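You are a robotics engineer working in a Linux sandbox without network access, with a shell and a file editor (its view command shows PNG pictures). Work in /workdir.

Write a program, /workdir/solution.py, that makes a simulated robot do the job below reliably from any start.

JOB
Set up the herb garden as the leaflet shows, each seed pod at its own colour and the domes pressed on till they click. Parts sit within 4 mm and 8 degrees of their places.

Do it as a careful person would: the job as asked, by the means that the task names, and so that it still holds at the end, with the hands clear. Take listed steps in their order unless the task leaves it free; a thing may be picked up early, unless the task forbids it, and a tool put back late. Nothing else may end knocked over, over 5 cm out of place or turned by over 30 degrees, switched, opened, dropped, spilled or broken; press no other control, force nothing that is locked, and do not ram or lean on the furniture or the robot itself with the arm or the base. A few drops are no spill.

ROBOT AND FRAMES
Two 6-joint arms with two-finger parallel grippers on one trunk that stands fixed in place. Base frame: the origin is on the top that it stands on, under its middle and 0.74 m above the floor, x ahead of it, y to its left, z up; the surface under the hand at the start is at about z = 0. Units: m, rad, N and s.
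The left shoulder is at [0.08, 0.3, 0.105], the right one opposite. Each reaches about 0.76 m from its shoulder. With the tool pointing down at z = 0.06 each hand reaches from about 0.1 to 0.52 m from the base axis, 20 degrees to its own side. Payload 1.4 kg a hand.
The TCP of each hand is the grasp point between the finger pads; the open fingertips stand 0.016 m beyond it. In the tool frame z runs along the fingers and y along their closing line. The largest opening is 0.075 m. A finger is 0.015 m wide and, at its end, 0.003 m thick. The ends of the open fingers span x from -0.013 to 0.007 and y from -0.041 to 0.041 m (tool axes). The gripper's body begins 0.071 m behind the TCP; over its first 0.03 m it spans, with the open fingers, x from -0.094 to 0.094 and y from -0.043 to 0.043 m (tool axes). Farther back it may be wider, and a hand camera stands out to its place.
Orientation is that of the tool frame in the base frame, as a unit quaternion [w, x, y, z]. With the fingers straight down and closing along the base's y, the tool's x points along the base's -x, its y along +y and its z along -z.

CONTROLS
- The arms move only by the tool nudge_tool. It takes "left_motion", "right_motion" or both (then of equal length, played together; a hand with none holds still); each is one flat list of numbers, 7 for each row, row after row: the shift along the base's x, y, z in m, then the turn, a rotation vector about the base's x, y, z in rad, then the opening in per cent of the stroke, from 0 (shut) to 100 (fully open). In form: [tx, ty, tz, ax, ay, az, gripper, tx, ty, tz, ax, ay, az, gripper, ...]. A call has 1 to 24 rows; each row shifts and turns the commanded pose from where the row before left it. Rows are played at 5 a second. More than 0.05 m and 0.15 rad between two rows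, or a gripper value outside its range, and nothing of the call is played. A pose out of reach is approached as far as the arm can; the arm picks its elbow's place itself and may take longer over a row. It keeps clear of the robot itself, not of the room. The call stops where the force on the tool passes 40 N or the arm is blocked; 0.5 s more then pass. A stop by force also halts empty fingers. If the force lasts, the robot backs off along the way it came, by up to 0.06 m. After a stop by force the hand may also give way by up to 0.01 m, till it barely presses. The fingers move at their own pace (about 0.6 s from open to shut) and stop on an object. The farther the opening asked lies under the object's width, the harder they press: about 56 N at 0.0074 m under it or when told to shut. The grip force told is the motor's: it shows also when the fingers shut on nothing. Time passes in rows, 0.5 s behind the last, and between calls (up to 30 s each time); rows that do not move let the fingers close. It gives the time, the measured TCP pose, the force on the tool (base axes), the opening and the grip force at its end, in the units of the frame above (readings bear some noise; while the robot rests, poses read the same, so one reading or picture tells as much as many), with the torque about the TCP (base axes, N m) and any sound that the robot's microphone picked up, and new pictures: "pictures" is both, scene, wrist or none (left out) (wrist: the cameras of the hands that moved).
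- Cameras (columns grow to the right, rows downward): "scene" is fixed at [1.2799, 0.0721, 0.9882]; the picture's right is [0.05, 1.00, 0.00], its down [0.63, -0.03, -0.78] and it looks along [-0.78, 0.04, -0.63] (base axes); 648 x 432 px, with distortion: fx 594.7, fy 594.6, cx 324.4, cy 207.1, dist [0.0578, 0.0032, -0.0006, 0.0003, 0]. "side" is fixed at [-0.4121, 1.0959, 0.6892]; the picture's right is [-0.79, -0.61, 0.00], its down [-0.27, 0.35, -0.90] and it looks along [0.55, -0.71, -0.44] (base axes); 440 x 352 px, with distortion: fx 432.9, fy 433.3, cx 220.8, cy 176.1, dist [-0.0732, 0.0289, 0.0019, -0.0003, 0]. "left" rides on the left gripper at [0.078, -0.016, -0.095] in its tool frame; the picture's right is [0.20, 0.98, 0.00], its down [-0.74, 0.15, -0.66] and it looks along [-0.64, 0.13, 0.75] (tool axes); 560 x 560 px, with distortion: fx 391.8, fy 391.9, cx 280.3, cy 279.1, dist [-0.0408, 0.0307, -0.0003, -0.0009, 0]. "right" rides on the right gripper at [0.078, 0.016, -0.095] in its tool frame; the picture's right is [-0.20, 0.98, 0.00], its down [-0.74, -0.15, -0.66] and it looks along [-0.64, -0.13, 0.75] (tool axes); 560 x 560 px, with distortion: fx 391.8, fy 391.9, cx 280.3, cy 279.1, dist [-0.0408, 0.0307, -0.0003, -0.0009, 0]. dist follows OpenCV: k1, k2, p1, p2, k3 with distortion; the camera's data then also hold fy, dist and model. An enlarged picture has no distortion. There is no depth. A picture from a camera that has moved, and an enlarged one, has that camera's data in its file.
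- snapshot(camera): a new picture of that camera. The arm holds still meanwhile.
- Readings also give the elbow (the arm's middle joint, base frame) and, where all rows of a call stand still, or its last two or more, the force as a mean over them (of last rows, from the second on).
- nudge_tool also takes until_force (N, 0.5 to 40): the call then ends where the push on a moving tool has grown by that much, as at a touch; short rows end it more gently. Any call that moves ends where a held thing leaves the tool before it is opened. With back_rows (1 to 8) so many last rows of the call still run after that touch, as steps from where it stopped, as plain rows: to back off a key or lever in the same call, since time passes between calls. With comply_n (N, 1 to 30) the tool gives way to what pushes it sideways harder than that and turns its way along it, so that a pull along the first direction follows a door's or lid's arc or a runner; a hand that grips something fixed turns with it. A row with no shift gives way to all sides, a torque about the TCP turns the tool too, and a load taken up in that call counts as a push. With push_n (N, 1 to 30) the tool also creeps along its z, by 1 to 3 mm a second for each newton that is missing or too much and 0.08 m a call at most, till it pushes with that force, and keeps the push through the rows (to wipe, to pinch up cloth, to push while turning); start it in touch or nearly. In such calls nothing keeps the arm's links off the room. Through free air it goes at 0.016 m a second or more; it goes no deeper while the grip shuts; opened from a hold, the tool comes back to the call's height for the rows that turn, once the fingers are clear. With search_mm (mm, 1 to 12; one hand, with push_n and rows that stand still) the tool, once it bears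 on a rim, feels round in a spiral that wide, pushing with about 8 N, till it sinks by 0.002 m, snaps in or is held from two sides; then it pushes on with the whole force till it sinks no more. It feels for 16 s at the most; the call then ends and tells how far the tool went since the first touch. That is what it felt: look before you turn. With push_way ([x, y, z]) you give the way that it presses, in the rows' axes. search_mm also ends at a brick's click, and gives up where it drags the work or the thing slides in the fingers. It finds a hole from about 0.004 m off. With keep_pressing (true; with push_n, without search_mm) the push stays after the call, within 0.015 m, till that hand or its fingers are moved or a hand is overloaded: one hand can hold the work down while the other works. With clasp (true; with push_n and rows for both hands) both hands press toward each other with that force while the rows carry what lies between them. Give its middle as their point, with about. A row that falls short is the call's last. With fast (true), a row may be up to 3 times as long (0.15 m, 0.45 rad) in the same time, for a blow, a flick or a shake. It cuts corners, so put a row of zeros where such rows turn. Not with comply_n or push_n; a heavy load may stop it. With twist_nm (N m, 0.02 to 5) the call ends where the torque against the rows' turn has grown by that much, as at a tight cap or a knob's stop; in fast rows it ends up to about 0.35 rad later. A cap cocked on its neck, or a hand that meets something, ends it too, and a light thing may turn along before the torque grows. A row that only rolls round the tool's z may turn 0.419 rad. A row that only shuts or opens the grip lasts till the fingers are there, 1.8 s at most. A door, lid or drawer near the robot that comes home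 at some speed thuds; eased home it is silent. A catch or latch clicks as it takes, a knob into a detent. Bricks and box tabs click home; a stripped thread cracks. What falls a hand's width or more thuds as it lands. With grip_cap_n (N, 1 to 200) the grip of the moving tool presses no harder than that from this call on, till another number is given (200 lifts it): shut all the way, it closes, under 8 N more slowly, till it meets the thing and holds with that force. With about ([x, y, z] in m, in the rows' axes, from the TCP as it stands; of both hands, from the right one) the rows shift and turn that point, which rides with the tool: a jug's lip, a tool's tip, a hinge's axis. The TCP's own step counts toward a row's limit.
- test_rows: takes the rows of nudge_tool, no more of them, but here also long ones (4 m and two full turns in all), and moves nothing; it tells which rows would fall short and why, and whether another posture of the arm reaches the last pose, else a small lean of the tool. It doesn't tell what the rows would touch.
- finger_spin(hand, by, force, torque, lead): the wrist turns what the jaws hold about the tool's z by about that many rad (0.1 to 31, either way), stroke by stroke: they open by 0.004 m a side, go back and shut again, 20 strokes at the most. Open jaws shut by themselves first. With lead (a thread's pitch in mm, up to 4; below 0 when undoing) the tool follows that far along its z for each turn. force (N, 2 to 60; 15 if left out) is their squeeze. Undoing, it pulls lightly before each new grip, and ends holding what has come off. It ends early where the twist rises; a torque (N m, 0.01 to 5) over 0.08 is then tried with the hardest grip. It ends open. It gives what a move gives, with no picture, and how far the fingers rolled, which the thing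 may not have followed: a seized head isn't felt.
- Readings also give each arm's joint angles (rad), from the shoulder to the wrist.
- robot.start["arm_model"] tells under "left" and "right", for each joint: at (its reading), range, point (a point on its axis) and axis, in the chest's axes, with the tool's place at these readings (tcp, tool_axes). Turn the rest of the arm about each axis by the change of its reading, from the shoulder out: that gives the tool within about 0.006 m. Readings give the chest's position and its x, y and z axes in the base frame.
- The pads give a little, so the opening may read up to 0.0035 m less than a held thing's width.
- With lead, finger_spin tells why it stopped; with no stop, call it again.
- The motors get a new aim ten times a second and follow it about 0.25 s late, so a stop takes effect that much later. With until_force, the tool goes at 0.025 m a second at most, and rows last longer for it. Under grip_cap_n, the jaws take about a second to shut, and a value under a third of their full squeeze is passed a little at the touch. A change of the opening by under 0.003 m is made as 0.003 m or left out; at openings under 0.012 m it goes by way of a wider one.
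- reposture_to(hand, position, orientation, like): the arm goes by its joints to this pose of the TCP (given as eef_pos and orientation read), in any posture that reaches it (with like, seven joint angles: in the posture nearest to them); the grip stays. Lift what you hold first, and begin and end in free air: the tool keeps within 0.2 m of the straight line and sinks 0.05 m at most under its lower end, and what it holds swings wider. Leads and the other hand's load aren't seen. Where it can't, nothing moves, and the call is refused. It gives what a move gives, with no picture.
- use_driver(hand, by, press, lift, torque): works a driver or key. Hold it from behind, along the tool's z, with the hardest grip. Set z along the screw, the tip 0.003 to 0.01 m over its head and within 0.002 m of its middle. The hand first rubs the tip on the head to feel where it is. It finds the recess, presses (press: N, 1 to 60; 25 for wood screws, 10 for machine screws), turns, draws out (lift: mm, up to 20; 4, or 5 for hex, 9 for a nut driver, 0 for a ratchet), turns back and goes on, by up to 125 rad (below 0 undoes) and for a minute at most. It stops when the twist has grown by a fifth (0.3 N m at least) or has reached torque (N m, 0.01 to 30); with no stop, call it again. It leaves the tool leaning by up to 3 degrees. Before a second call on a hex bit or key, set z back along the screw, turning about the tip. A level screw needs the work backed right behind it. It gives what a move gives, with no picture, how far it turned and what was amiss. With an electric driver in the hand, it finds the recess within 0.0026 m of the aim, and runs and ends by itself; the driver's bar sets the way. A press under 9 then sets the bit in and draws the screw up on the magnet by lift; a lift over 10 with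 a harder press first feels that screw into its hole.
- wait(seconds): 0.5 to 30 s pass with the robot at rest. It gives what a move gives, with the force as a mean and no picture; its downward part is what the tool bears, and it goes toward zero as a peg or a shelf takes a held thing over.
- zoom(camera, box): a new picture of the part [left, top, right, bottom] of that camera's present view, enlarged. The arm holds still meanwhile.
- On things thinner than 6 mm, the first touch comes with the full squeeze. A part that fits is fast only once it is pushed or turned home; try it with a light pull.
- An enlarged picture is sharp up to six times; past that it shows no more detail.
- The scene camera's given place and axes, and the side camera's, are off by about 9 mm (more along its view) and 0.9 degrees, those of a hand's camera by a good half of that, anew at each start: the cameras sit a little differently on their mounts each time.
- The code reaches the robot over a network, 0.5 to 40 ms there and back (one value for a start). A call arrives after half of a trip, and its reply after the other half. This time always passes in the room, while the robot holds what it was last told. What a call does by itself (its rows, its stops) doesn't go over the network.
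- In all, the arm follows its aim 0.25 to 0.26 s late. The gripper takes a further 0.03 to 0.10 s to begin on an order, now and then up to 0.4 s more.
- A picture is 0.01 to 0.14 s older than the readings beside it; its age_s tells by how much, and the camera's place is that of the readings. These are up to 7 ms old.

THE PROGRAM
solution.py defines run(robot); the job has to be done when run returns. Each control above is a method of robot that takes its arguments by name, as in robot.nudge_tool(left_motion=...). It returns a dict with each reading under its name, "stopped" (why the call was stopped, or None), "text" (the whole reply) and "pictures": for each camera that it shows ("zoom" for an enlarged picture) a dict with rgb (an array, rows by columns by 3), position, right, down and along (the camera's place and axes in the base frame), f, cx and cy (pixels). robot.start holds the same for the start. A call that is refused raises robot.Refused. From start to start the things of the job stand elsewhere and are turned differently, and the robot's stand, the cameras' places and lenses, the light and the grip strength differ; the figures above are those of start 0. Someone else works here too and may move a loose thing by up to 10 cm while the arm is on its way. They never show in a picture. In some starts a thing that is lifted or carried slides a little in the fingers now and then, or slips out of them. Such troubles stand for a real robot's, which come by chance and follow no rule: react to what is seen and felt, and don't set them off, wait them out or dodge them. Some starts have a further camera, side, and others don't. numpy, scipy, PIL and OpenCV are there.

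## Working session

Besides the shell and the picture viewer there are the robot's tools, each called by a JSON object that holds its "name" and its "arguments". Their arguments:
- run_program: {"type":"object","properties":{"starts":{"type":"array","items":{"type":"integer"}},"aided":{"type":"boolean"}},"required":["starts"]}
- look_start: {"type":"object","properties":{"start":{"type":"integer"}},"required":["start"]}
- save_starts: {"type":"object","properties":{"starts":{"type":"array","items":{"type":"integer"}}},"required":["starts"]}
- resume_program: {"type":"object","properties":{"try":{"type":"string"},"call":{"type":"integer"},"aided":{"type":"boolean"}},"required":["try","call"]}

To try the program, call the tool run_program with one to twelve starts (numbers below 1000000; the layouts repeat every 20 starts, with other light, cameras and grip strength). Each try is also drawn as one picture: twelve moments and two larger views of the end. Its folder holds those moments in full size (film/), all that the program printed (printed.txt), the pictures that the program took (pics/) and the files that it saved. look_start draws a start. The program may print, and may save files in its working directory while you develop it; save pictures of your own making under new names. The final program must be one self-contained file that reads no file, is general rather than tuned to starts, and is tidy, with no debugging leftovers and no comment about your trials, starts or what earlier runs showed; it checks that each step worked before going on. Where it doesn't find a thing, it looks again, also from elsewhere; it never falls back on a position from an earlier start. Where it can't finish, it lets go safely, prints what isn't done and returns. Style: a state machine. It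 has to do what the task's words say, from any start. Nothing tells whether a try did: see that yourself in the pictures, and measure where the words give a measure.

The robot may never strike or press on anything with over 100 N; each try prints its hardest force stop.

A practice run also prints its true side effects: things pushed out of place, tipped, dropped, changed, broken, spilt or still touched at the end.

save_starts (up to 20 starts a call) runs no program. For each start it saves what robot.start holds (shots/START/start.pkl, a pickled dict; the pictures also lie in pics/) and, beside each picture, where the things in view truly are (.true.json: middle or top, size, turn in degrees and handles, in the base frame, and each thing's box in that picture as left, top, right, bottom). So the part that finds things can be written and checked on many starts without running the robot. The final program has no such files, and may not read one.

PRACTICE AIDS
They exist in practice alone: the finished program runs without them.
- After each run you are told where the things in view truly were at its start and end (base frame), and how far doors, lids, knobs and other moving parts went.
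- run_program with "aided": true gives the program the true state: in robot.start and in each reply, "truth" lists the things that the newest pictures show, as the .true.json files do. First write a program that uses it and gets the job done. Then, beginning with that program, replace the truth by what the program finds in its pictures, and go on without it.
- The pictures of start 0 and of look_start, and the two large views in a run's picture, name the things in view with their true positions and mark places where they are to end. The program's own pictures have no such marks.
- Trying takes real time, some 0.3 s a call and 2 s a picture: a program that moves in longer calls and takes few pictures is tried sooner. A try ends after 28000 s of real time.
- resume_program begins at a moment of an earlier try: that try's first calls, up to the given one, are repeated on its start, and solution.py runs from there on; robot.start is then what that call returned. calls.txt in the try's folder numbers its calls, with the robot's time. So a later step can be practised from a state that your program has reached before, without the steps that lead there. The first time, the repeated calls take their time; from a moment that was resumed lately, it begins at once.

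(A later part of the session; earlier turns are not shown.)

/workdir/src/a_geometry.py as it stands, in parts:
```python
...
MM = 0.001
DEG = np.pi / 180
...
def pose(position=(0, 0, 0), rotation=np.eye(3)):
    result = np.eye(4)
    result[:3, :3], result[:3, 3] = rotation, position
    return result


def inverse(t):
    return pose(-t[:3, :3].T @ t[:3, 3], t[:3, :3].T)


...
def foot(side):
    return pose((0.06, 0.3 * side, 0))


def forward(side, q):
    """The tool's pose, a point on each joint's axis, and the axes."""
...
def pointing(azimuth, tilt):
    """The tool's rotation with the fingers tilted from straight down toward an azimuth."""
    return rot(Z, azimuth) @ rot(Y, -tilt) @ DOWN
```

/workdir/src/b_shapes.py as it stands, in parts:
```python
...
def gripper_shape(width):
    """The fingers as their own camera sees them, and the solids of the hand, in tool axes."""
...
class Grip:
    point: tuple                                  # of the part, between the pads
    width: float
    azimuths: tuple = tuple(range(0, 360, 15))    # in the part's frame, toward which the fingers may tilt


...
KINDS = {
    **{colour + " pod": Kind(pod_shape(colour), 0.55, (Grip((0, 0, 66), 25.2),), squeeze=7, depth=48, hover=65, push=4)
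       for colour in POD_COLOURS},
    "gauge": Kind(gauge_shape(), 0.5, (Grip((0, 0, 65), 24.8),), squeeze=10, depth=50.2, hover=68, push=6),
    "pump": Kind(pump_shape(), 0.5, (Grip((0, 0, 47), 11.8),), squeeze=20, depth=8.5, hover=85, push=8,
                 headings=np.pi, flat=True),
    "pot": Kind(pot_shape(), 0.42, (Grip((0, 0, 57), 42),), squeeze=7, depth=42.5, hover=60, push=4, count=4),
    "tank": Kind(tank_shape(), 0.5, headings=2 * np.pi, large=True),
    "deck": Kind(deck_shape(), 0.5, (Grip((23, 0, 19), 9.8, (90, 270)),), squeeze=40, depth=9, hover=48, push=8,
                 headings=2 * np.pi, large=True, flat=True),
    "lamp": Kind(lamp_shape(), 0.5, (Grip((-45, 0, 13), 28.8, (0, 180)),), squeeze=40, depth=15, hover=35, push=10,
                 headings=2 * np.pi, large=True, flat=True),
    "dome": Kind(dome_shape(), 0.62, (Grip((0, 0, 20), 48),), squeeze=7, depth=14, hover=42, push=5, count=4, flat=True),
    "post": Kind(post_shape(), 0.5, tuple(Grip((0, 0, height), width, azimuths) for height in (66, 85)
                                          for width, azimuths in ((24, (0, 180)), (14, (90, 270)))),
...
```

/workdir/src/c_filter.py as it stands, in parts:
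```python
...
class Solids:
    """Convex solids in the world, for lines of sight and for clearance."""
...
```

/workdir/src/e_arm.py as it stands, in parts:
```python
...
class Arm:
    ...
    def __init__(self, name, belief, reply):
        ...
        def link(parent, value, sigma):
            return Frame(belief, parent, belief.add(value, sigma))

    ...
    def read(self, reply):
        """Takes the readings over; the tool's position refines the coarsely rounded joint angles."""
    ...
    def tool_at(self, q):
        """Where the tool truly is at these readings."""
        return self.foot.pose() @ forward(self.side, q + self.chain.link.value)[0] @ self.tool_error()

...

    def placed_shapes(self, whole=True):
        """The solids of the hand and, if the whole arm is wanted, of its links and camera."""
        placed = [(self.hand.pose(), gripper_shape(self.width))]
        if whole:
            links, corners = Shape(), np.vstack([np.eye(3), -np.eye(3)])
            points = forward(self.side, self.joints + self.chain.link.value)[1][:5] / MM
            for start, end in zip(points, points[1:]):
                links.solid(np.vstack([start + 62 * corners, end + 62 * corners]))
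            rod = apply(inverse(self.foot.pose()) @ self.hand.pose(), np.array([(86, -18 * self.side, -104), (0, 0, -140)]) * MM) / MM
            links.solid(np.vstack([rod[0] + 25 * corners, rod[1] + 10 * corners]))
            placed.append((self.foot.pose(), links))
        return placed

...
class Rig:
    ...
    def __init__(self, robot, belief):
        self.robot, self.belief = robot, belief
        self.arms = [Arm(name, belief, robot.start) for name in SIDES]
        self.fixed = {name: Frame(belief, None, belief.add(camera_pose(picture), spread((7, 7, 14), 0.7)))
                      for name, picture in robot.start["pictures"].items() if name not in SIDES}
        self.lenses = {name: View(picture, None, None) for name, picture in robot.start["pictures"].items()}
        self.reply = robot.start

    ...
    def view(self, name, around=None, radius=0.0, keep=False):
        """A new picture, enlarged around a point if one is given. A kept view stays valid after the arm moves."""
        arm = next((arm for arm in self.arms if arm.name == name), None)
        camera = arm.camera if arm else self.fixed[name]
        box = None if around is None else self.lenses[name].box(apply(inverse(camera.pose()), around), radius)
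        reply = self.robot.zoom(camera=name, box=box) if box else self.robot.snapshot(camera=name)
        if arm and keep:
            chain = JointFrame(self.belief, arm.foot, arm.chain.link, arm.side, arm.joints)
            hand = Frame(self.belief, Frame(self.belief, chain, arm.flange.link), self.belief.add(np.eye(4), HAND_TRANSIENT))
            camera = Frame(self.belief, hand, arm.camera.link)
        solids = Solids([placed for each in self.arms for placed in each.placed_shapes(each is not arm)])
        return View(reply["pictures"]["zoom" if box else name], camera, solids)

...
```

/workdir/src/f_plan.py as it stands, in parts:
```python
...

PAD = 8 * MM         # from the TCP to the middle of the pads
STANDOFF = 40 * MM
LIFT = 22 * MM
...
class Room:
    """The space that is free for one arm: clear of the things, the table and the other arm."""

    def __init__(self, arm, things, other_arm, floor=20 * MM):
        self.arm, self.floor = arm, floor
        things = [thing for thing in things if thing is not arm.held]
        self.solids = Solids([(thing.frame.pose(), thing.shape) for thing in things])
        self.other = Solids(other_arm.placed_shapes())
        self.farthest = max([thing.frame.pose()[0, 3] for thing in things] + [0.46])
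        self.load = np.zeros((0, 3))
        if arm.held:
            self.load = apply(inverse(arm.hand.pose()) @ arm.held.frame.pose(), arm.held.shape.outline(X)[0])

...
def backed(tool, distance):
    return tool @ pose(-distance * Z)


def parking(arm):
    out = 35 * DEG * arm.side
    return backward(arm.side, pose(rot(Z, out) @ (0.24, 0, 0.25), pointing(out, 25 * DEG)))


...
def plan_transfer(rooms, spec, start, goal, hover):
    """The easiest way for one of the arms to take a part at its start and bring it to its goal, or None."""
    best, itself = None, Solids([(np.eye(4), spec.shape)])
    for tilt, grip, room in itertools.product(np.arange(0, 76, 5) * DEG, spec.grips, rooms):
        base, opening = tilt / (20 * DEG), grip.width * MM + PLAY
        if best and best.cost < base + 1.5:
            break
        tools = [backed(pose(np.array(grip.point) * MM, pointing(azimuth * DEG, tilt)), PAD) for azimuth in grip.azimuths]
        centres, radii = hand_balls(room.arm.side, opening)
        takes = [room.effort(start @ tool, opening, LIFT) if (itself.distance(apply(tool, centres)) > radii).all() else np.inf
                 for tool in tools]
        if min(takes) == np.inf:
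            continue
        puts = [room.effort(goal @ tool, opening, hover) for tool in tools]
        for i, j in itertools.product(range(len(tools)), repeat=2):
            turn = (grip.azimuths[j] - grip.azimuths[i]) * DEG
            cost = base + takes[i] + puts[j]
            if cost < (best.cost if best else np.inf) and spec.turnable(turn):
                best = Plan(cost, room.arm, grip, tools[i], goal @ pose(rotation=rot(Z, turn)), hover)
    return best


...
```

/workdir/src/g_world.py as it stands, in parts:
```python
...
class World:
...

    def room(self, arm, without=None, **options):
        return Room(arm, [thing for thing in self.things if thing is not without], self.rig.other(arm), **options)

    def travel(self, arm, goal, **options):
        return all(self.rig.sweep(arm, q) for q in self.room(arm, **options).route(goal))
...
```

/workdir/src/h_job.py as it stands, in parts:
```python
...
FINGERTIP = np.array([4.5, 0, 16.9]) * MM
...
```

```bash
cd /workdir && cat src/h_job.py mk.sh dev/hook.py dev/log.py dev/lib.py dev/t.py dev/show.py; ls runs; ls -la
```

```text
# ----------------------------------------------------------------------------------------------
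# The job.

FINGERTIP = np.array([4.5, 0, 16.9]) * MM


class State(Enum):
    SURVEY = auto()
    CHOOSE = auto()
    FIND = auto()
    REACH = auto()
    GRASP = auto()
    CARRY = auto()
    ALIGN = auto()
    INSERT = auto()
    RELEASE = auto()
    CHECK = auto()
    PRESS = auto()
    FINISH = auto()
    DONE = auto()


@dataclass(eq=False)
class Step:
    """One part of the leaflet: it goes to a seat on the part of an earlier step."""
    kind: str
    base: "Step" = None
    seat: tuple = (0, 0, 0)
    part: Thing = None
    done: bool = False
    tries: int = 0

    def place(self):
        return self.base.part.frame.pose() @ pose(np.array(self.seat) * MM)


def leaflet():
    tank = Step("tank")
    deck = Step("deck", tank, (0, 0, 66))
    pots = [Step("pot", deck, (*hole, -37.5)) for hole in POT_HOLES]
    post = Step("post", tank, (*SOCKET, 60))
    return [tank, Step("pump", tank, (*CRADLE, 7)), deck, Step("gauge", deck, (*GAUGE_HOLE, -45.2)), *pots,
            *(Step(colour + " pod", pot, (0, 0, 4)) for colour, pot in zip(POD_COLOURS, pots)),
            *(Step("dome", pot, (0, 0, 44)) for pot in pots), post, Step("lamp", post, (0, 0, 130))]


class Job:
    def __init__(self, robot):
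        self.world = World(robot)
        self.rig, self.belief = self.world.rig, self.world.belief
        self.steps = leaflet()
        self.step = self.part = self.base = self.plan = self.goal = None
        self.spots = []

    def run(self, state=State.SURVEY):
        while state is not State.DONE:
            state = getattr(self, state.name.lower())()

    @property
    def arm(self):
        return self.plan.arm

    @property
    def spec(self):
        return KINDS[self.step.kind]

    def survey(self):
        self.world.survey()
        return State.CHOOSE

    def choose(self):
        self.step = step = next((step for step in self.steps if not step.done), None)
        if step is None or step.tries > 3:
            return State.FINISH
        step.tries += 1
        loose = [thing for thing in self.world.all(step.kind) if all(thing is not other.part for other in self.steps)]
        if not loose:
            return State.FIND
        if step.base is None:
            step.part, step.done = loose[0], True
            return State.CHOOSE
        place, hover = step.place(), self.spec.hover * MM
        loose.sort(key=lambda thing: np.linalg.norm((thing.frame.pose() - place)[:3, 3]))
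        for self.base, self.part in itertools.product((step.base.part, None), loose):
            start = self.part.frame.pose()
            rooms = [self.world.room(arm, self.part, floor=start[2, 3]) for arm in self.rig.arms]
            if self.base:
                self.plan = plan_transfer(rooms, self.spec, start, place, hover)
            else:
                here = apply(start, np.array(self.spec.grips[0].point) * MM * [1, 1, 0])
                self.plan = plan_staging(rooms, self.spec, start, place, hover, [here] if self.spec.flat else self.spots[-4:-2])
            if self.plan:
                self.goal = inverse(self.base_pose()) @ self.plan.goal
                return State.REACH
        return State.FINISH

    def base_pose(self):
        return self.base.frame.pose() if self.base else np.eye(4)

    def find(self):
        return State.FINISH

    def look(self, *wanted):
        fit = self.world.observe(self.rig.view(self.arm.name), *wanted)
        return all(thing in fit.seen for thing in wanted)

    def servo(self, goal, onward, point, tolerance, *wanted):
        """Looks and corrects until a point of the tool is in line with its goal. Returns whether the things are seen."""
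        arm = self.arm
        for _ in range(3):
            if not self.look(*wanted):
                return False
            tool = goal()
            miss = apply(arm.hand.pose(), point) - apply(tool, point)
            askew = np.linalg.norm(rotvec((inverse(tool) @ arm.hand.pose())[:3, :3]))
            if np.linalg.norm(np.cross(miss, onward)) < tolerance and abs(miss @ onward) < 3 * MM and askew < 1.2 * DEG:
                break
            self.rig.settle(arm, tool, onward, point, 0.7 * tolerance)
        return True

    def grasping(self, distance):
        return backed(self.part.frame.pose() @ self.plan.tool, distance)

    def seating(self, height):
        """The tool's pose with the held part at a height over its goal."""
        return self.base_pose() @ raised(self.goal, height) @ inverse(self.part.frame.link.value)

    def height(self):
        return (inverse(self.base_pose() @ self.goal) @ self.part.frame.pose())[2, 3]

    def reach(self):
        arm = self.arm
        self.world.park(self.rig.other(arm))
        arm.opening = self.plan.grip.width * MM + PLAY
        self.world.travel(arm, arm.joints_for(self.grasping(STANDOFF)))
        onward = self.grasping(0)[:3, 2]
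        if not self.servo(lambda: self.grasping(STANDOFF), onward, PAD * Z, 3 * MM, self.part):
            return State.FINISH
        self.rig.glide(arm, self.grasping(0))
        self.servo(lambda: self.grasping(0), onward, PAD * Z, 2.2 * MM, self.part)
        return State.GRASP

    def grasp(self):
        arm, part, grip = self.arm, self.part, self.plan.grip
        if self.spec.flat:
            self.spots.append(part.frame.pose()[:3, 3])
        part.frame.hang_on(arm.hand)
        self.rig.open_to(arm, 0, self.spec.squeeze)
        if abs(arm.width - grip.width * MM) > 5 * MM:
            return State.FINISH
        arm.held = part
        self.belief.loosen(part.frame.link, spread(1.0, (1.5, 1.5, 1.5 if self.spec.headings else 0)))
        self.look(part)
        self.rig.glide(arm, raised(arm.hand.pose(), LIFT))
        self.belief.loosen(part.frame.link, spread(0.5, (1.5, 1.5, 0.5 if self.spec.headings else 0)))
        if not self.look(part):
            return State.FINISH
        return State.CARRY

    def carry(self):
        self.world.travel(self.arm, self.arm.joints_for(self.seating(self.plan.hover)))
        self.belief.loosen(self.part.frame.link, spread(0.3, (0.7, 0.7, 0.3 if self.spec.headings else 0)))
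        return State.ALIGN

    def align(self):
        arm, part = self.arm, self.part
        wanted, entry = ((part, self.base), (self.spec.depth + 5) * MM) if self.base else ((part,), 6 * MM)
        point = part.frame.link.value[:3, 3]
        self.servo(lambda: self.seating(self.plan.hover), -Z, point, 2.5 * MM, *wanted)
        self.rig.glide(arm, self.seating(entry))
        self.servo(lambda: self.seating(entry), -Z, point, 0.9 * MM, *wanted)
        return State.INSERT

    def insert(self):
        arm, spec = self.arm, self.spec
        self.rig.glide(arm, self.seating(2 * MM), step=4 * MM, until_force=12)
        self.look(self.part)
        self.rig.press(arm, spec.push, -Z, 2)
        self.belief.loosen(self.part.frame.link, spread(0.7, (1, 1, 0.5 if spec.headings else 0)))
        self.look(self.part)
        return State.RELEASE

    def release(self):
        arm, part = self.arm, self.part
        part.frame.hang_on(self.base and self.base.frame)
        arm.held = None
        self.rig.open_to(arm, self.plan.grip.width * MM + PLAY)
        self.belief.loosen(part.frame.link, spread(1.0, (1.5, 1.5, 0.5 if self.spec.headings else 0)))
        self.rig.glide(arm, backed(arm.hand.pose(), STANDOFF))
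        return State.CHECK

    def check(self):
        self.look(self.part)
        if not self.base:
            return State.CHOOSE
        self.step.part, self.step.done = self.part, True
        return State.PRESS if self.step.kind in ("dome", "green pod", "post", "lamp") else State.CHOOSE

    def press(self):
        arm, part = self.arm, self.part
        top = Z * part.shape.outline(X)[0][:, 2].max()
        rotation = arm.hand.pose()[:3, :3]

        def over(height):
            return pose(apply(part.frame.pose(), top) + height * Z, rotation) @ pose(-FINGERTIP)

        self.rig.glide(arm, raised(arm.hand.pose(), max((over(12 * MM) - arm.hand.pose())[2, 3], 0)))
        self.rig.open_to(arm, 0, 10)
        self.rig.glide(arm, over(12 * MM))
        self.servo(lambda: over(8 * MM), -Z, FINGERTIP, 1.5 * MM, part)
        self.rig.glide(arm, over(1 * MM))
        for force in (6, 12, 20, 28):
            self.rig.press(arm, force, -Z, 2)
            self.belief.loosen(part.frame.link, spread((0.3, 0.3, 2), 1))
            self.look(part)
        self.rig.glide(arm, raised(arm.hand.pose(), 30 * MM))
        self.look(part)
        return State.CHOOSE

    def finish(self):
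        for arm in self.rig.arms:
            self.world.park(arm)
        print("Not done:", [step.kind for step in self.steps if not step.done])
        return State.DONE


def run(robot):
    Job(robot).run()
#!/bin/bash
# usage: mk.sh 'dict(...)' [extra.py]
cd /workdir
{ cat src/*.py dev/hook.py; sed "s|^_cfg = CFG|_cfg = $1|" dev/log.py; [ -n "$2" ] && cat $2; } > solution.py
python -c "import ast;ast.parse(open('solution.py').read())"


# ===== development hooks =====
import pickle, sys, types, time, os
np.set_printoptions(precision=1, suppress=True, linewidth=190)
U6 = np.array([1e3] * 3 + [57.3] * 3)
_m = sys.modules['sol'] = types.ModuleType('sol')
for _k, _v in list(globals().items()):
    if isinstance(_v, type) and _v.__module__ == Rig.__module__ and _k != 'Rig':
        setattr(_m, _k, _v); _v.__module__ = 'sol'
_m.Rig = Rig; Rig.__module__ = 'sol'
View.__getstate__ = lambda s: {**s.__dict__, 'maps': {}, 'tones': None, 'covered': None, 'rgb': s.rgb if s.camera else s.rgb.shape}
def _setstate(s, d):
    s.__dict__.update(d); s.rgb = np.zeros(s.rgb, np.uint8) if isinstance(s.rgb, tuple) else s.rgb; View.__init__(s, dict(rgb=s.rgb, f=s.focal[0], fy=s.focal[1], cx=s.centre[0], cy=s.centre[1], dist=s.distortion), s.camera, s.robot_solids)
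View.__setstate__ = _setstate
Rig.__getstate__ = lambda s: {**s.__dict__, 'robot': None, 'reply': {k: v for k, v in s.reply.items() if k != 'pictures'}}
class Spy:
    def __init__(s, robot, n=0): s.r, s.n, s.start, s.Refused = robot, n, robot.start, robot.Refused
    def __getattr__(s, name):
        def call(**kw):
            r = getattr(s.r, name)(**kw); s.n += 1
            if name not in ('snapshot', 'zoom'):
                extra = [l for l in r['text'].split('\n') if not l.startswith(('left_', 'right_', 'time', 'chest')) and 'joints allow' not in l]
                if extra or r['stopped']: print('   !!', s.n, r['stopped'], extra, {k: v for k, v in r.items() if not k.startswith(('left_', 'right_', 'time', 'chest', 'text', 'pictures', 'stopped', 'truth')) and 'joints allow' not in k})
            return r
        return call
# ===== logging wrapper =====
import json
_cfg = CFG
def _hm(T): return np.r_[T[:3, 3] * 1e3, rotvec(T[:3, :3]) / DEG]
def _rep(fit, wanted=()):
    return ' '.join(f"{'' if g is fit.seen else '!'}{t.kind.split()[0]}:{s.support()[0]*100:.0f}/{s.share*10:.0f}" for g in (fit.seen, fit.missed) for t, s in g.items() if t in wanted or t.kind in ('tank', 'deck'))
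def _draw(fit):
    im = fit.view.rgb.copy()
    for group, c in ((fit.seen, (0, 255, 0)), (fit.missed, (255, 0, 0))):
        for s in group.values():
            for u, n in zip(s.pixels, s.normals):
                t = n[::-1] * [1, -1] * 1.2; cv2.line(im, tuple(((u - t) * 16).round().astype(int)), tuple(((u + t) * 16).round().astype(int)), c, 1, cv2.LINE_AA, 4)
    return im[::-1, ::-1] if im.shape[0] == im.shape[1] else im
_out = open('log.txt', 'w', buffering=1)
def P(*a): print(*a, file=_out)
_print = print
def print(*a, **k):
    if 'file' not in k: _print(*a, file=_out)
    _print(*a, **k)
class Spy2(Spy):
    def __getattr__(s, name):
        def call(**kw):
            try: r = getattr(s.r, name)(**kw)
            except s.Refused as e: P('   REFUSED', name, e); raise
            s.n += 1
            if r.get('truth'): s.__dict__['truth'] = r['truth']
            if name not in ('snapshot', 'zoom'):
                extra = [l for l in r['text'].split('\n') if l and not l.startswith(('left_', 'right_', 'time', 'chest')) and 'joints allow' not in l]
                opts = {k: v for k, v in kw.items() if not k.endswith('motion')}
                a = 'left' if 'left_motion' in kw else 'right'
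                if extra or r['stopped'] or opts: P('   #%d' % s.n, opts, r['stopped'] or '', ' '.join(extra)[:300], 'F', np.array(r[a + '_wrist_force']), 'w %.1f g %.1f' % (r[a + '_width'] * 1e3, r[a + '_grip_force']), 'p', np.array(r[a + '_eef_pos']) * 1e3)
            return r
        return call
_observe = World.observe
def _obs(self, view, *wanted):
    fit = _observe(self, view, *wanted); j = _job[0]; n = self.rig.robot.n; msg = ''
    try:
        if j.part and j.part in self.things and j.plan and j.step and j.step.base:
            hand = inverse(j.arm.hand.pose()) @ j.part.frame.pose() @ j.plan.tool
            seat = inverse(j.base_pose() @ j.goal) @ j.part.frame.pose()
            msg = ' hand ' + str(_hm(hand)) + (' seat ' + str(_hm(seat)) if np.hypot(*seat[:2, 3]) < .03 else '')
    except Exception as e: msg = repr(e)
    P('  @%d' % n, _rep(fit, wanted), ' '.join(msg.split()))
    if _cfg.get('draw'): cv2.imwrite(f'o{n:04d}.jpg', _draw(fit)[:, :, ::-1])
    return fit
World.observe = _obs
_settle = Rig.settle
def _set(self, arm, tool, onward, point, tolerance):
    F = Rig.follow; ms = []
    def f(s, *a, **k):
        r = F(s, *a, **k); ms.append(np.linalg.norm(np.cross(apply(arm.hand.pose(), point) - apply(tool, point), onward)) * 1e3); return r
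    Rig.follow = f
    try: r = _settle(self, arm, tool, onward, point, tolerance)
    finally: Rig.follow = F
    P('   settle', r, np.array(ms)); return r
Rig.settle = _set
_job = [None]
def run(robot):
    if _cfg.get('load'):
        job, state, n = pickle.load(open(_cfg['load'], 'rb')); job.rig.robot = Spy2(robot, n); state = State[state]
        job.__dict__.setdefault('spots', []); job.__dict__.setdefault('base', job.step and job.step.base and job.step.base.part)
        for a, b in zip(job.steps, leaflet()): a.seat = b.seat
        for t in job.world.things: t.shape = KINDS[t.kind].shape
    else:
        job, state = Job(Spy2(robot)), State.SURVEY
    _job[0] = job; t0 = time.time(); count = 0
    if 'extra' in globals() and extra(job): return
    while state is not State.DONE:
        n = job.rig.robot.n
        P(f"{state.name} n={n} t={job.rig.reply['time']:.0f} {job.step.kind if job.step and state is not State.CHOOSE else ''}")
        if state.name in _cfg.get('save', ('CHOOSE',)):
            pickle.dump((job, state.name, n), open(f'j{n:04d}_{state.name}.pkl', 'wb'))
        if _cfg.get('stop') and state is State.CHOOSE and sum(s.done for s in job.steps) >= _cfg['stop']: state = State.FINISH
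        before = state; state = getattr(job, state.name.lower())()
        if before is State.SURVEY: P(' | '.join(f"{t.kind} {np.r_[t.frame.pose()[:3, 3] * 1e3, heading(t.frame.pose()) / DEG].round().astype(int)}" for t in job.world.things))
        if state is State.REACH:
            a, b = job.part.frame.pose() @ job.plan.tool, job.plan.goal @ job.plan.tool
            P(f"  plan {job.arm.name} cost {job.plan.cost:.1f} tilt {np.arccos(-a[2,2])/DEG:.0f} az {np.arctan2(-a[1,0],-a[0,0])/DEG:.0f}>{np.arctan2(-b[1,0],-b[0,0])/DEG:.0f} {job.plan.grip.point}")
    P('real', round(time.time() - t0))
import sys,glob,pickle,json,time
sys.path.insert(0,'/workdir/dev')
from sheet import sheet
for _f in sorted(glob.glob('/workdir/src/*.py')): exec(compile(open(_f).read(),_f,'exec'))
exec(open('/workdir/dev/hook.py').read())
def drawfit(fit,scale=1,flip=None):
    im=cv2.resize(fit.view.rgb,None,fx=scale,fy=scale,interpolation=cv2.INTER_CUBIC)
    for group,c in((fit.seen,(0,255,0)),(fit.missed,(255,0,0))):
        for s in group.values():
            for u,n in zip((s.pixels+.5)*scale-.5,s.normals):
                t=n[::-1]*[1,-1]*1.5; cv2.line(im,tuple(((u-t)*16).round().astype(int)),tuple(((u+t)*16).round().astype(int)),c,1,cv2.LINE_AA,4)
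    return im[::-1,::-1] if (im.shape[0]==im.shape[1] if flip is None else flip) else im
def report(fit):
    return ' '.join(f"{'' if g is fit.seen else '!'}{t.kind.split()[0]}:{s.support()[0]:.2f}/{s.support()[1]:.1f}/{s.share:.1f}" for g in(fit.seen,fit.missed) for t,s in g.items())
def xyzh(T): return np.r_[T[:3,3]*1e3,heading(T)/DEG].round().astype(int)
class Fake:
    def __init__(s,start): s.start=pickle.load(open(f'/workdir/shots/{start}/start.pkl','rb'))
exec(open('/workdir/dev/lib.py').read())
import fit0
P=lambda *a: pose(np.array(a)*MM)
def built(st,upto):
    w=World(Fake(st)); cols=iter(['purple','pink','green','yellow'])
    for a in w.rig.arms: a.chain.joints=parking(a)
    for n,T in fit0.world(st):
        if n=='tray': continue
        if n=='pod': n=next(cols)+' pod'
        w.things.append(Thing(n,KINDS[n].shape,Frame(w.belief,None,w.belief.add(T,spread(1,1)))))
    tank=w.all('tank')[0].frame.pose();  deck=tank@P(0,0,67)
    steps=[('pump',0,tank@P(*CRADLE,3.5)),('deck',0,deck),('gauge',0,deck@P(*GAUGE_HOLE,-45.2))]
    pots=[deck@P(*h,-37.5) for h in POT_HOLES]
    steps+=[('pot',i,p) for i,p in enumerate(pots)]+[(c+' pod',0,p@P(0,0,2)) for c,p in zip(POD_COLOURS,pots)]+[('dome',i,p@P(0,0,44)) for i,p in enumerate(pots)]
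    steps+=[('post',0,tank@P(*SOCKET,60)),('lamp',0,tank@P(*SOCKET,190))]
    for k,i,g in steps:
        th=w.all(k)[i]
        if k==upto: return w,th,g
        th.frame.link.value=g
if __name__=='__main__':
  for st in (0,17,11):
    w,th,g=built(st,'post'); T0=th.frame.pose(); print(st,xyzh(g))
    for a,az,wd in ((w.rig.arms[1],0,24),(w.rig.arms[1],90,14),(w.rig.arms[0],270,14),(w.rig.arms[0],0,24)):
      r=w.room(a,th,floor=0.016)
      for h in (62,75,90,105,125):
        res=[]
        for tilt in range(30,91,5):
          G=backed(pose(np.array([0,0,h])*MM,pointing(az*DEG,tilt*DEG)),PAD)
          qs=[a.joints_for(x) for T,rise in((T0,.02),(g,.055)) for x in(T@G,raised(T@G,rise),backed(T@G,.035))]
          m=min(map(margin,qs))
          if m>0: res.append(f"t{tilt}:{m*100:.0f}/{min(r.clearance(q,wd*MM+PLAY) for q in qs)*1e3:.0f}")
        if res: print('  ',a.name,az,h,*res)
import sys,cv2,glob
sys.path.insert(0,'/workdir/dev')
from sheet import sheet
run=sys.argv[1]; ims=[]
for n in sys.argv[2].split(','):
    im=cv2.imread(f'/workdir/runs/{run}/o{int(n):04d}.jpg')[:,:,::-1].copy(); cv2.putText(im,n,(5,20),0,.6,(255,255,0),2); ims.append(im)
sheet(ims,int(sys.argv[3]) if len(sys.argv)>3 else 3,scale=float(sys.argv[4]) if len(sys.argv)>4 else 1)
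002_start13
003_start11
004_start11
005_start11
006_start1
006_start6
007_start2
007_start5
008_start5
009_start10
009_start4
010_start24
010_start30
010_start37
011_start1
012_start1
013_start1
total 128
drwxr-xr-x  8 agent agent  4096 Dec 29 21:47 .
drwxr-xr-x 22 root  root   4096 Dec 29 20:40 ..
drwxr-xr-x  2 agent agent  4096 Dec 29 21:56 dev
-rwxr-xr-x  1 agent agent   233 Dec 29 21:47 mk.sh
drwxr-xr-x  2 agent agent  4096 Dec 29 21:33 pics
drwxr-xr-x 19 agent agent  4096 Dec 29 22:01 runs
drwxr-xr-x 22 agent agent  4096 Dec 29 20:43 shots
-rw-r--r--  1 agent agent 88204 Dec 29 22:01 solution.py
drwxr-xr-x  2 agent agent  4096 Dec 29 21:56 src
drwxr-xr-x  3 agent agent  4096 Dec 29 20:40 start0
-rw-r--r--  1 agent agent   668 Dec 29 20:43 t1.py
```

View /workdir/start0/pics/000_scene.png

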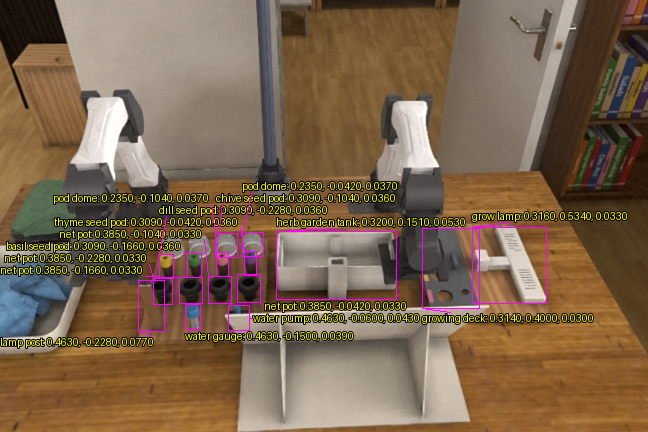

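```bash
cd /workdir && ls pics runs/013_start1 | head -80; head -c 5000 runs/013_start1/log.txt
```

```text
pics:
a.png
b.png
m0.png
m1.png
m2.png
m3.png

runs/013_start1:
calls.txt
film
film.png
j0183_CHOOSE.pkl
j0210_INSERT.pkl
j0217_CHOOSE.pkl
j0244_INSERT.pkl
j0251_CHOOSE.pkl
j0281_INSERT.pkl
j0288_CHOOSE.pkl
log.txt
o0185.jpg
o0188.jpg
o0191.jpg
o0193.jpg
o0196.jpg
o0198.jpg
o0200.jpg
o0204.jpg
o0206.jpg
o0208.jpg
o0210.jpg
o0212.jpg
o0214.jpg
o0217.jpg
o0219.jpg
o0221.jpg
o0223.jpg
o0225.jpg
o0227.jpg
o0230.jpg
o0233.jpg
o0235.jpg
o0240.jpg
o0244.jpg
o0246.jpg
o0248.jpg
o0251.jpg
o0253.jpg
o0254.jpg
o0255.jpg
o0261.jpg
o0262.jpg
o0263.jpg
o0265.jpg
o0267.jpg
o0271.jpg
o0273.jpg
o0275.jpg
o0277.jpg
o0281.jpg
o0283.jpg
o0285.jpg
o0288.jpg
o0292.jpg
o0293.jpg
o0294.jpg
o0296.jpg
o0297.jpg
o0298.jpg
pics
printed.txt
solution.py
CHOOSE n=183 t=291 
  plan left cost 3.5 tilt 25 az -44>-15 (0, 0, 57)
REACH n=183 t=291 pot
  @185 pot:64/9 hand [-1.6 1.6 36. -0.3 0. 0.2]
   settle True [3.1 1.9]
  @188 pot:63/9 hand [-2.1 2.7 40.6 -0.4 -0.2 -0.3]
   settle True [2.4 1. ]
  @191 pot:63/9 hand [-0.1 1.3 40.9 -0.1 -0. 0. ]
  @193 pot:56/9 hand [-2.9 -1.8 -3.8 0.3 -1.2 0.1]
   settle True [6.6 0.6]
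  @196 pot:58/9 hand [ 0.8 0.2 -0.5 0.1 -0.2 -0.1]
GRASP n=196 t=311 pot
   #197 {'grip_cap_n': 7}   F [ 0.7 -1.3  2.7] w 38.6 g 9.3 p [ 387.7 -106.3   71.3]
  @198 pot:56/8 hand [ 4.6 0.4 -0.6 0.4 -1.3 -0.3]
  @200 pot:65/8 hand [ 4.9 0.4 -0.9 0.4 -0.7 -0.3]
CARRY n=200 t=316 pot
ALIGN n=203 t=324 pot
  @204 pot:64/8 tank:76/2 deck:66/4 hand [ 5.3 0.3 -1.4 0.2 -0.6 -0.2] seat [-0.2 2.3 65.4 0.6 0.1 -0.2]
   settle True [0.8]
  @206 pot:64/8 tank:78/2 deck:65/4 hand [ 5.4 0.3 -1.5 0.2 -0.4 -0.2] seat [ 0.5 -0.1 61.7 0.3 0.3 -0.3]
  @208 pot:65/8 tank:70/2 deck:68/4 hand [ 5.5 0.2 -1.7 0.2 -0.4 -0.2] seat [ 0.1 -1.1 48.4 -0.1 0. -0.1]
   settle True [0.4]
  @210 pot:65/8 tank:73/2 deck:68/4 hand [ 5.5 0.2 -1.7 0.2 -0.4 -0.2] seat [-0.4 0. 47.4 -0.1 0. 0.1]
INSERT n=210 t=329 pot
   #211 {'until_force': 12}   F [-0.6  0.8  5.3] w 38.9 g 7.3 p [300.1 203.7  94.3]
  @212 pot:64/6 tank:62/3 deck:65/3 hand [ 5.6 0.2 -1.8 0.2 -0.5 -0.2] seat [ 0.3 -1.5 0.8 0.9 0.9 0. ]
   #213 {'push_n': 4, 'push_way': [-0.0, -0.0, -1.0]}   F [0.2 0.5 8.2] w 38.9 g 7.0 p [299.6 203.6  93.5]
  @214 pot:68/6 tank:65/3 deck:69/3 hand [ 6.4 0.1 -2.7 0.1 -1.5 -0.1] seat [ 0.1 -1.4 0.6 0.3 0.1 0. ]
RELEASE n=214 t=335 pot
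CHECK n=216 t=339 pot
  @217 pot:72/7 tank:76/4 deck:74/5 hand [ 5.2 -1.7 35. -0.1 -0.6 0.2] seat [-0.5 -1.6 1.1 0. -0.2 -0. ]
CHOOSE n=217 t=339 
  plan left cost 4.0 tilt 35 az -60>-30 (0, 0, 57)
REACH n=217 t=339 pot
  @219 pot:59/9 hand [-3.3 1.8 34.7 0.4 -0.6 0.1]
   settle True [2.1]
  @221 pot:57/9 hand [ 2.3 -0.5 38.9 0.2 0.6 -0.2]
  @223 pot:55/9 hand [-0.3 0.4 -1.9 -0.2 -0.3 -0.3]
GRASP n=223 t=349 pot
   #224 {'grip_cap_n': 7}   F [-4.   6.9  0.6] w 44.2 g 7.6 p [ 380.7 -166.2   70.1]
  @225 pot:51/9 hand [-1.5 -0.4 -1.3 -0.7 0.1 0.1]
  @227 pot:55/9 hand [-2.9 0.4 -0.7 -0.1 1. -0.3]
CARRY n=227 t=353 pot
ALIGN n=229 t=359 pot
  @230 pot:60/9 tank:71/3 deck:57/4 hand [-3.3 0.2 -0.2 -0.4 0.8 -0.2] seat [-3.5 2.4 68.9 0.6 0.1 -0.1]
   settle True [4.1 0.8]
  @233 pot:63/9 tank:70/3 deck:58/4 hand [-3.4 0.2 0. -0.5 0.7 -0.1] seat [ 0.5 0.1 60.4 -0.1 -0.2 0.2]
  @235 pot:62/9 tank:70/3 deck:60/4 hand [-3.4 0.2 0.1 -0.5 0.7 -0.1] seat [-0.4 -1.1 48.5 -0.1 -0. -0.4]
   settle True [0.7 0.8 1.  1.3]
  @240 pot:63/9 tank:70/3 deck:61/4 hand [-3.5 0.2 0.2 -0.5 0.6 -0.1] seat [-1.1 -0.5 48.5 0.1 -0. -0.2]
   settle True [1.  1.1 0.4]
  @244 pot:63/9 tank:71/3 deck:61/4 hand [-3.5 0.2 0.2 -0.6 0.6 -0.1] seat [-0.3 -0.1 47.9 -0. -0.2 -0.2]
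INSERT n=244 t=377 pot
   #245 {'until_force': 12} stopped in row 5 (left hand): the held thing left the tool; the commanded pose is now the measured one stopped in row 5 (left hand): the held thing left the tool; the commanded pose is now the measured one F [-2.8  2.4 -3.1] w 19.2 g 0.1 p [291.3 143.7 116.9]
  @246 tank:60/3 deck:64/4 !pot:13/6 hand [-3.5 0.2 0.2 -0.6 0.6 -0.1] seat [ 0.4 -1.3 25.5 0.5 -0.1 0. ]
   #247 {'push_n': 4, 'push_way': [-0.0, -0.0, -1.0]}   F [0.1 0.4 2.7] w 0.0 g 29.9 p [291.8 143.5  90.2]
  @248 pot:52/5 tank:67/4 deck:66/3 hand [-3.8 1.7 -0.8 0.2 0.5 -0.6] seat [ 1.4 -1.8 0.3 -0.3 0.5 0. ]
RELEASE n=248 t=383 pot
CHECK n=250 t=391 pot
  @251 tank:66/4 deck:56/4 !pot:17/6 hand [12.5 1. 39.2 0.5 4.5 -0.4] seat [ 1.5 -1.8 0.2 -0.3 0.5 0. ]
CHOOSE n=251 t=391 
  plan left cost 4.8 tilt 45 az -45>-44 (0, 0, 57)
REACH n=251 t=391 pot
  @253 pot:32/7 hand [-23.2 -12.5 35.7 -0.7 2.2 1.3]
   settle False []
  @254 pot:34/7 hand [-23.4 -12.5 36. -0.6 2.2 1.2]
   settle False []
  @255 pot:46/7 hand [-23.7 -14.2 38.2 1.3 -1.1 -0.8]
   settle True [4.7 2.6 3.4 4.3]
  @261 pot:31/9 hand [-7.8 5.7 7. 0.3 6.1 -0.4]
   settle False []
  @262 pot:34/9 hand [-8.2 6. 8.8 0.8 9. -0.9]
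   settle False []
  @263 pot:35/9 hand [-8.2 6. 8.8 0.9 9. -1. ]
   settle False []
GRASP n=263 t=408 pot
   #264 {'grip_cap_n': 7}   F [-4.5  7.8  0.5] w 44.2 g 6.9 p [ 380.1 -241.7   69.4]
  @265 pot:33/8 hand [-13.1 -9.1 4.5 -4.1 7.5 4.8]
  @267 pot:50/8 hand [-15.1 -3.3 6.5 -5.3 7. 6.2]
CARRY n=267 t=412 pot
ALIGN n=270 t=420 pot
  @271 pot:56/8 deck:39/3 hand [-14.7 -3.5 6.4 -5.3 7.6 6.2] seat [-19.9 -2.7 45.8 3.6 -4.1 -2.9]
   settle True [1.6]
  @273 pot:51/8 deck:52/2 !tank:4/1 hand [-14.8 -3.3 6.6 -5.3 8. 6.1] seat [-7.4 3. 61.1 -1.1 3.8 -2.7]
   settle True [1.]
  @275 pot:50/8 deck:54/2 !tank:5/1 hand [-14.9 -3.3 6.7 -5.2 8.1 6.1] seat [ 1.1 -0.1 60.1 -0.1 0.2 0.2]
  @277 pot:50/8 deck:54/2 !tank:10/1 hand [-14.9 -3.3 6.7 -5.2 8.1 6.1] seat [-0.5 0.9 52. -0.7 -0.1 -0.2]
   settle True [2.6 1.9 0.5]
  @281 pot:50/8 deck:47/3 !tank:24/1 hand [-14.9 -3.2 6.8 -5.2 8.1 6. ] seat [ 0.1 0.2 47.9 -0.3 0.2 0.1]
INSERT n=281 t=43
```

```bash
cd /workdir && python - <<'E'
import re
def sub(f,a,b,n=1):
    s=open(f).read(); assert s.count(a)>=1,(f,a); open(f,'w').write(s.replace(a,b) if n==0 else s.replace(a,b,n))
f='src/b_shapes.py'
sub(f,"    point: tuple                                  # of the part, between the pads","    point: tuple                                  # of the part: between the pads, level with the fingertips")
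sub(f,"Grip((0, 0, 66), 25.2)","Grip((0, 0, 56), 25.2)")
sub(f,"Grip((0, 0, 65), 24.8)","Grip((0, 0, 55), 24.8)")
sub(f,"Grip((0, 0, 47), 11.8)","Grip((0, 0, 36), 11.8)")
sub(f,"Grip((0, 0, 57), 42)","Grip((0, 0, 48.5), 42)")
sub(f,"Grip((23, 0, 19), 9.8","Grip((23, 0, 9.5), 9.8")
sub(f,"Grip((-45, 0, 13), 28.8","Grip((-45, 0, 3.5), 28.8")
sub(f,"Grip((0, 0, 20), 48)","Grip((0, 0, 9), 48)")
sub(f,"for height in (66, 85)","for height in (58, 77)")
f='src/f_plan.py'
sub(f,"PAD = 8 * MM         # from the TCP to the middle of the pads","PAD = np.array([-1.5, 0, 12]) * MM    # the middle of the pads, in tool axes")
sub(f,"        tools = [backed(pose(np.array(grip.point) * MM, pointing(azimuth * DEG, tilt)), PAD) for azimuth in grip.azimuths]",
"        middle = np.array(grip.point) * MM + Z * ((FINGERTIP - PAD) @ (np.sin(tilt), 0, np.cos(tilt)))\n        tools = [pose(middle, pointing(azimuth * DEG, tilt)) @ pose(-PAD) for azimuth in grip.azimuths]")
sub(f,"STANDOFF = 40","FINGERTIP = np.array([5.95, 0, 16.9]) * MM\nSTANDOFF = 40")
sub(f,"def __init__(self, arm, things, other_arm, floor=20 * MM):","def __init__(self, arm, things, other_shapes, floor=20 * MM):")
sub(f,"Solids(other_arm.placed_shapes())","Solids(other_shapes)")
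f='src/e_arm.py'
sub(f,'''    def placed_shapes(self, whole=True):
        """The solids of the hand and, if the whole arm is wanted, of its links and camera."""
        placed = [(self.hand.pose(), gripper_shape(self.width))]''','''    def placed_shapes(self, q, whole=True):
        """The solids of the hand at these readings and, if the whole arm is wanted, of its links and camera."""
        hand = self.tool_at(q)
        placed = [(hand, gripper_shape(self.width))]''')
sub(f,"forward(self.side, self.joints + self.chain.link.value)[1][:5] / MM","forward(self.side, q + self.chain.link.value)[1][:5] / MM")
sub(f,"inverse(self.foot.pose()) @ self.hand.pose(), np.array([(86","inverse(self.foot.pose()) @ hand, np.array([(86")
sub(f,"each.placed_shapes(each is not arm)","each.placed_shapes(each.joints, each is not arm)")
f='src/g_world.py'
sub(f,'''    def room(self, arm, without=None, **options):
        return Room(arm, [thing for thing in self.things if thing is not without], self.rig.other(arm), **options)''','''    def room(self, arm, without=None, **options):
        """The room that an arm has while the other one is parked."""
        other = self.rig.other(arm)
        return Room(arm, [thing for thing in self.things if thing is not without], other.placed_shapes(parking(other)), **options)''')
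f='src/h_job.py'
sub(f,"FINGERTIP = np.array([4.5, 0, 16.9]) * MM\n\n\n","")
sub(f,"PAD * Z","PAD",0)
E
sed -i 's/^_job = \[None\]/_job = [None]/' dev/log.py
./mk.sh "dict(draw=1,save=('CHOOSE','INSERT','PRESS'),stop=13,load='/workdir/runs/013_start1/j0217_CHOOSE.pkl')"; tail -3 runs/013_start1/calls.txt | cut -c1-200; sed -n 215,219p runs/013_start1/calls.txt | cut -c1-120
```

```text
300 460.3 s nudge_tool
301 465.6 s nudge_tool
302 470.0 s nudge_tool
215 337.1 s nudge_tool
216 339.1 s nudge_tool
217 339.1 s snapshot
218 344.4 s nudge_tool
219 344.5 s snapshot
```

{"name": "resume_program", "arguments": {"try": "013_start1", "call": 217}}

```text
start 1: the program ran to its end; ended at 583 s after 162 calls; force stops 1, the hardest at 57 N; side effects: herb dill is still touched; picture: runs/014_start1/film.png
truly, at the start (base frame, m): herb garden tank middle [0.324, 0.176, 0.053], turned -89.0 degrees; water pump middle [0.463, -0.06, 0.043], turned -90.0 degrees; growing deck middle [0.318, 0.411, 0.03], turned 1.0 degrees; water gauge middle [0.463, -0.15, 0.039], turned -90.0 degrees; net pot middle [0.385, -0.042, 0.033], turned -90.0 degrees; basil seed pod middle [0.309, -0.166, 0.036], turned -90.0 degrees; net pot middle [0.385, -0.104, 0.033], turned -90.0 degrees; thyme seed pod middle [0.309, -0.042, 0.036], turned -90.0 degrees; net pot middle [0.385, -0.166, 0.033], turned -90.0 degrees; dill seed pod middle [0.309, -0.228, 0.036], turned -90.0 degrees; net pot middle [0.385, -0.228, 0.033], turned -90.0 degrees; chive seed pod middle [0.309, -0.104, 0.036], turned -90.0 degrees; lamp post middle [0.463, -0.228, 0.077], turned -90.0 degrees; grow lamp middle [0.316, 0.545, 0.033], turned -179.0 degrees; pod dome middle [0.235,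 -0.042, 0.037], turned -90.0 degrees; pod dome middle [0.235, -0.104, 0.037], turned -90.0 degrees
truly, at the end (base frame, m): herb garden tank middle [0.324, 0.176, 0.053], turned -89.0 degrees; growing deck middle [0.311, 0.176, 0.08], turned -89.0 degrees; water gauge middle [0.344, 0.091, 0.057], turned -75.0 degrees; net pot middle [0.295, 0.271, 0.059], turned -79.0 degrees; basil seed pod middle [0.295, 0.272, 0.066], turned -43.0 degrees; net pot middle [0.295, 0.206, 0.059], turned -50.0 degrees; thyme seed pod middle [0.295, 0.206, 0.066], turned -45.0 degrees; net pot middle [0.296, 0.145, 0.059], turned -60.0 degrees; dill seed pod middle [0.251, -0.426, 0.2], turned -139.0 degrees; net pot middle [0.296, 0.081, 0.059], turned -38.0 degrees; chive seed pod middle [0.313, -0.094, 0.036], turned -93.0 degrees; lamp post middle [0.463, -0.228, 0.077], turned -90.0 degrees; grow lamp middle [0.316, 0.545, 0.033], turned -179.0 degrees; pod dome middle [0.235, -0.042, 0.037], turned -90.0 degrees; pod dome middle [0.235, -0.104, 0.037], turned -90.0 degrees; pod dome middle [0.235, -0.166, 0.037], turned -90.0 degrees
Not done: ['yellow pod', 'pink pod', 'dome', 'dome', 'dome', 'dome', 'post', 'lamp']
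```

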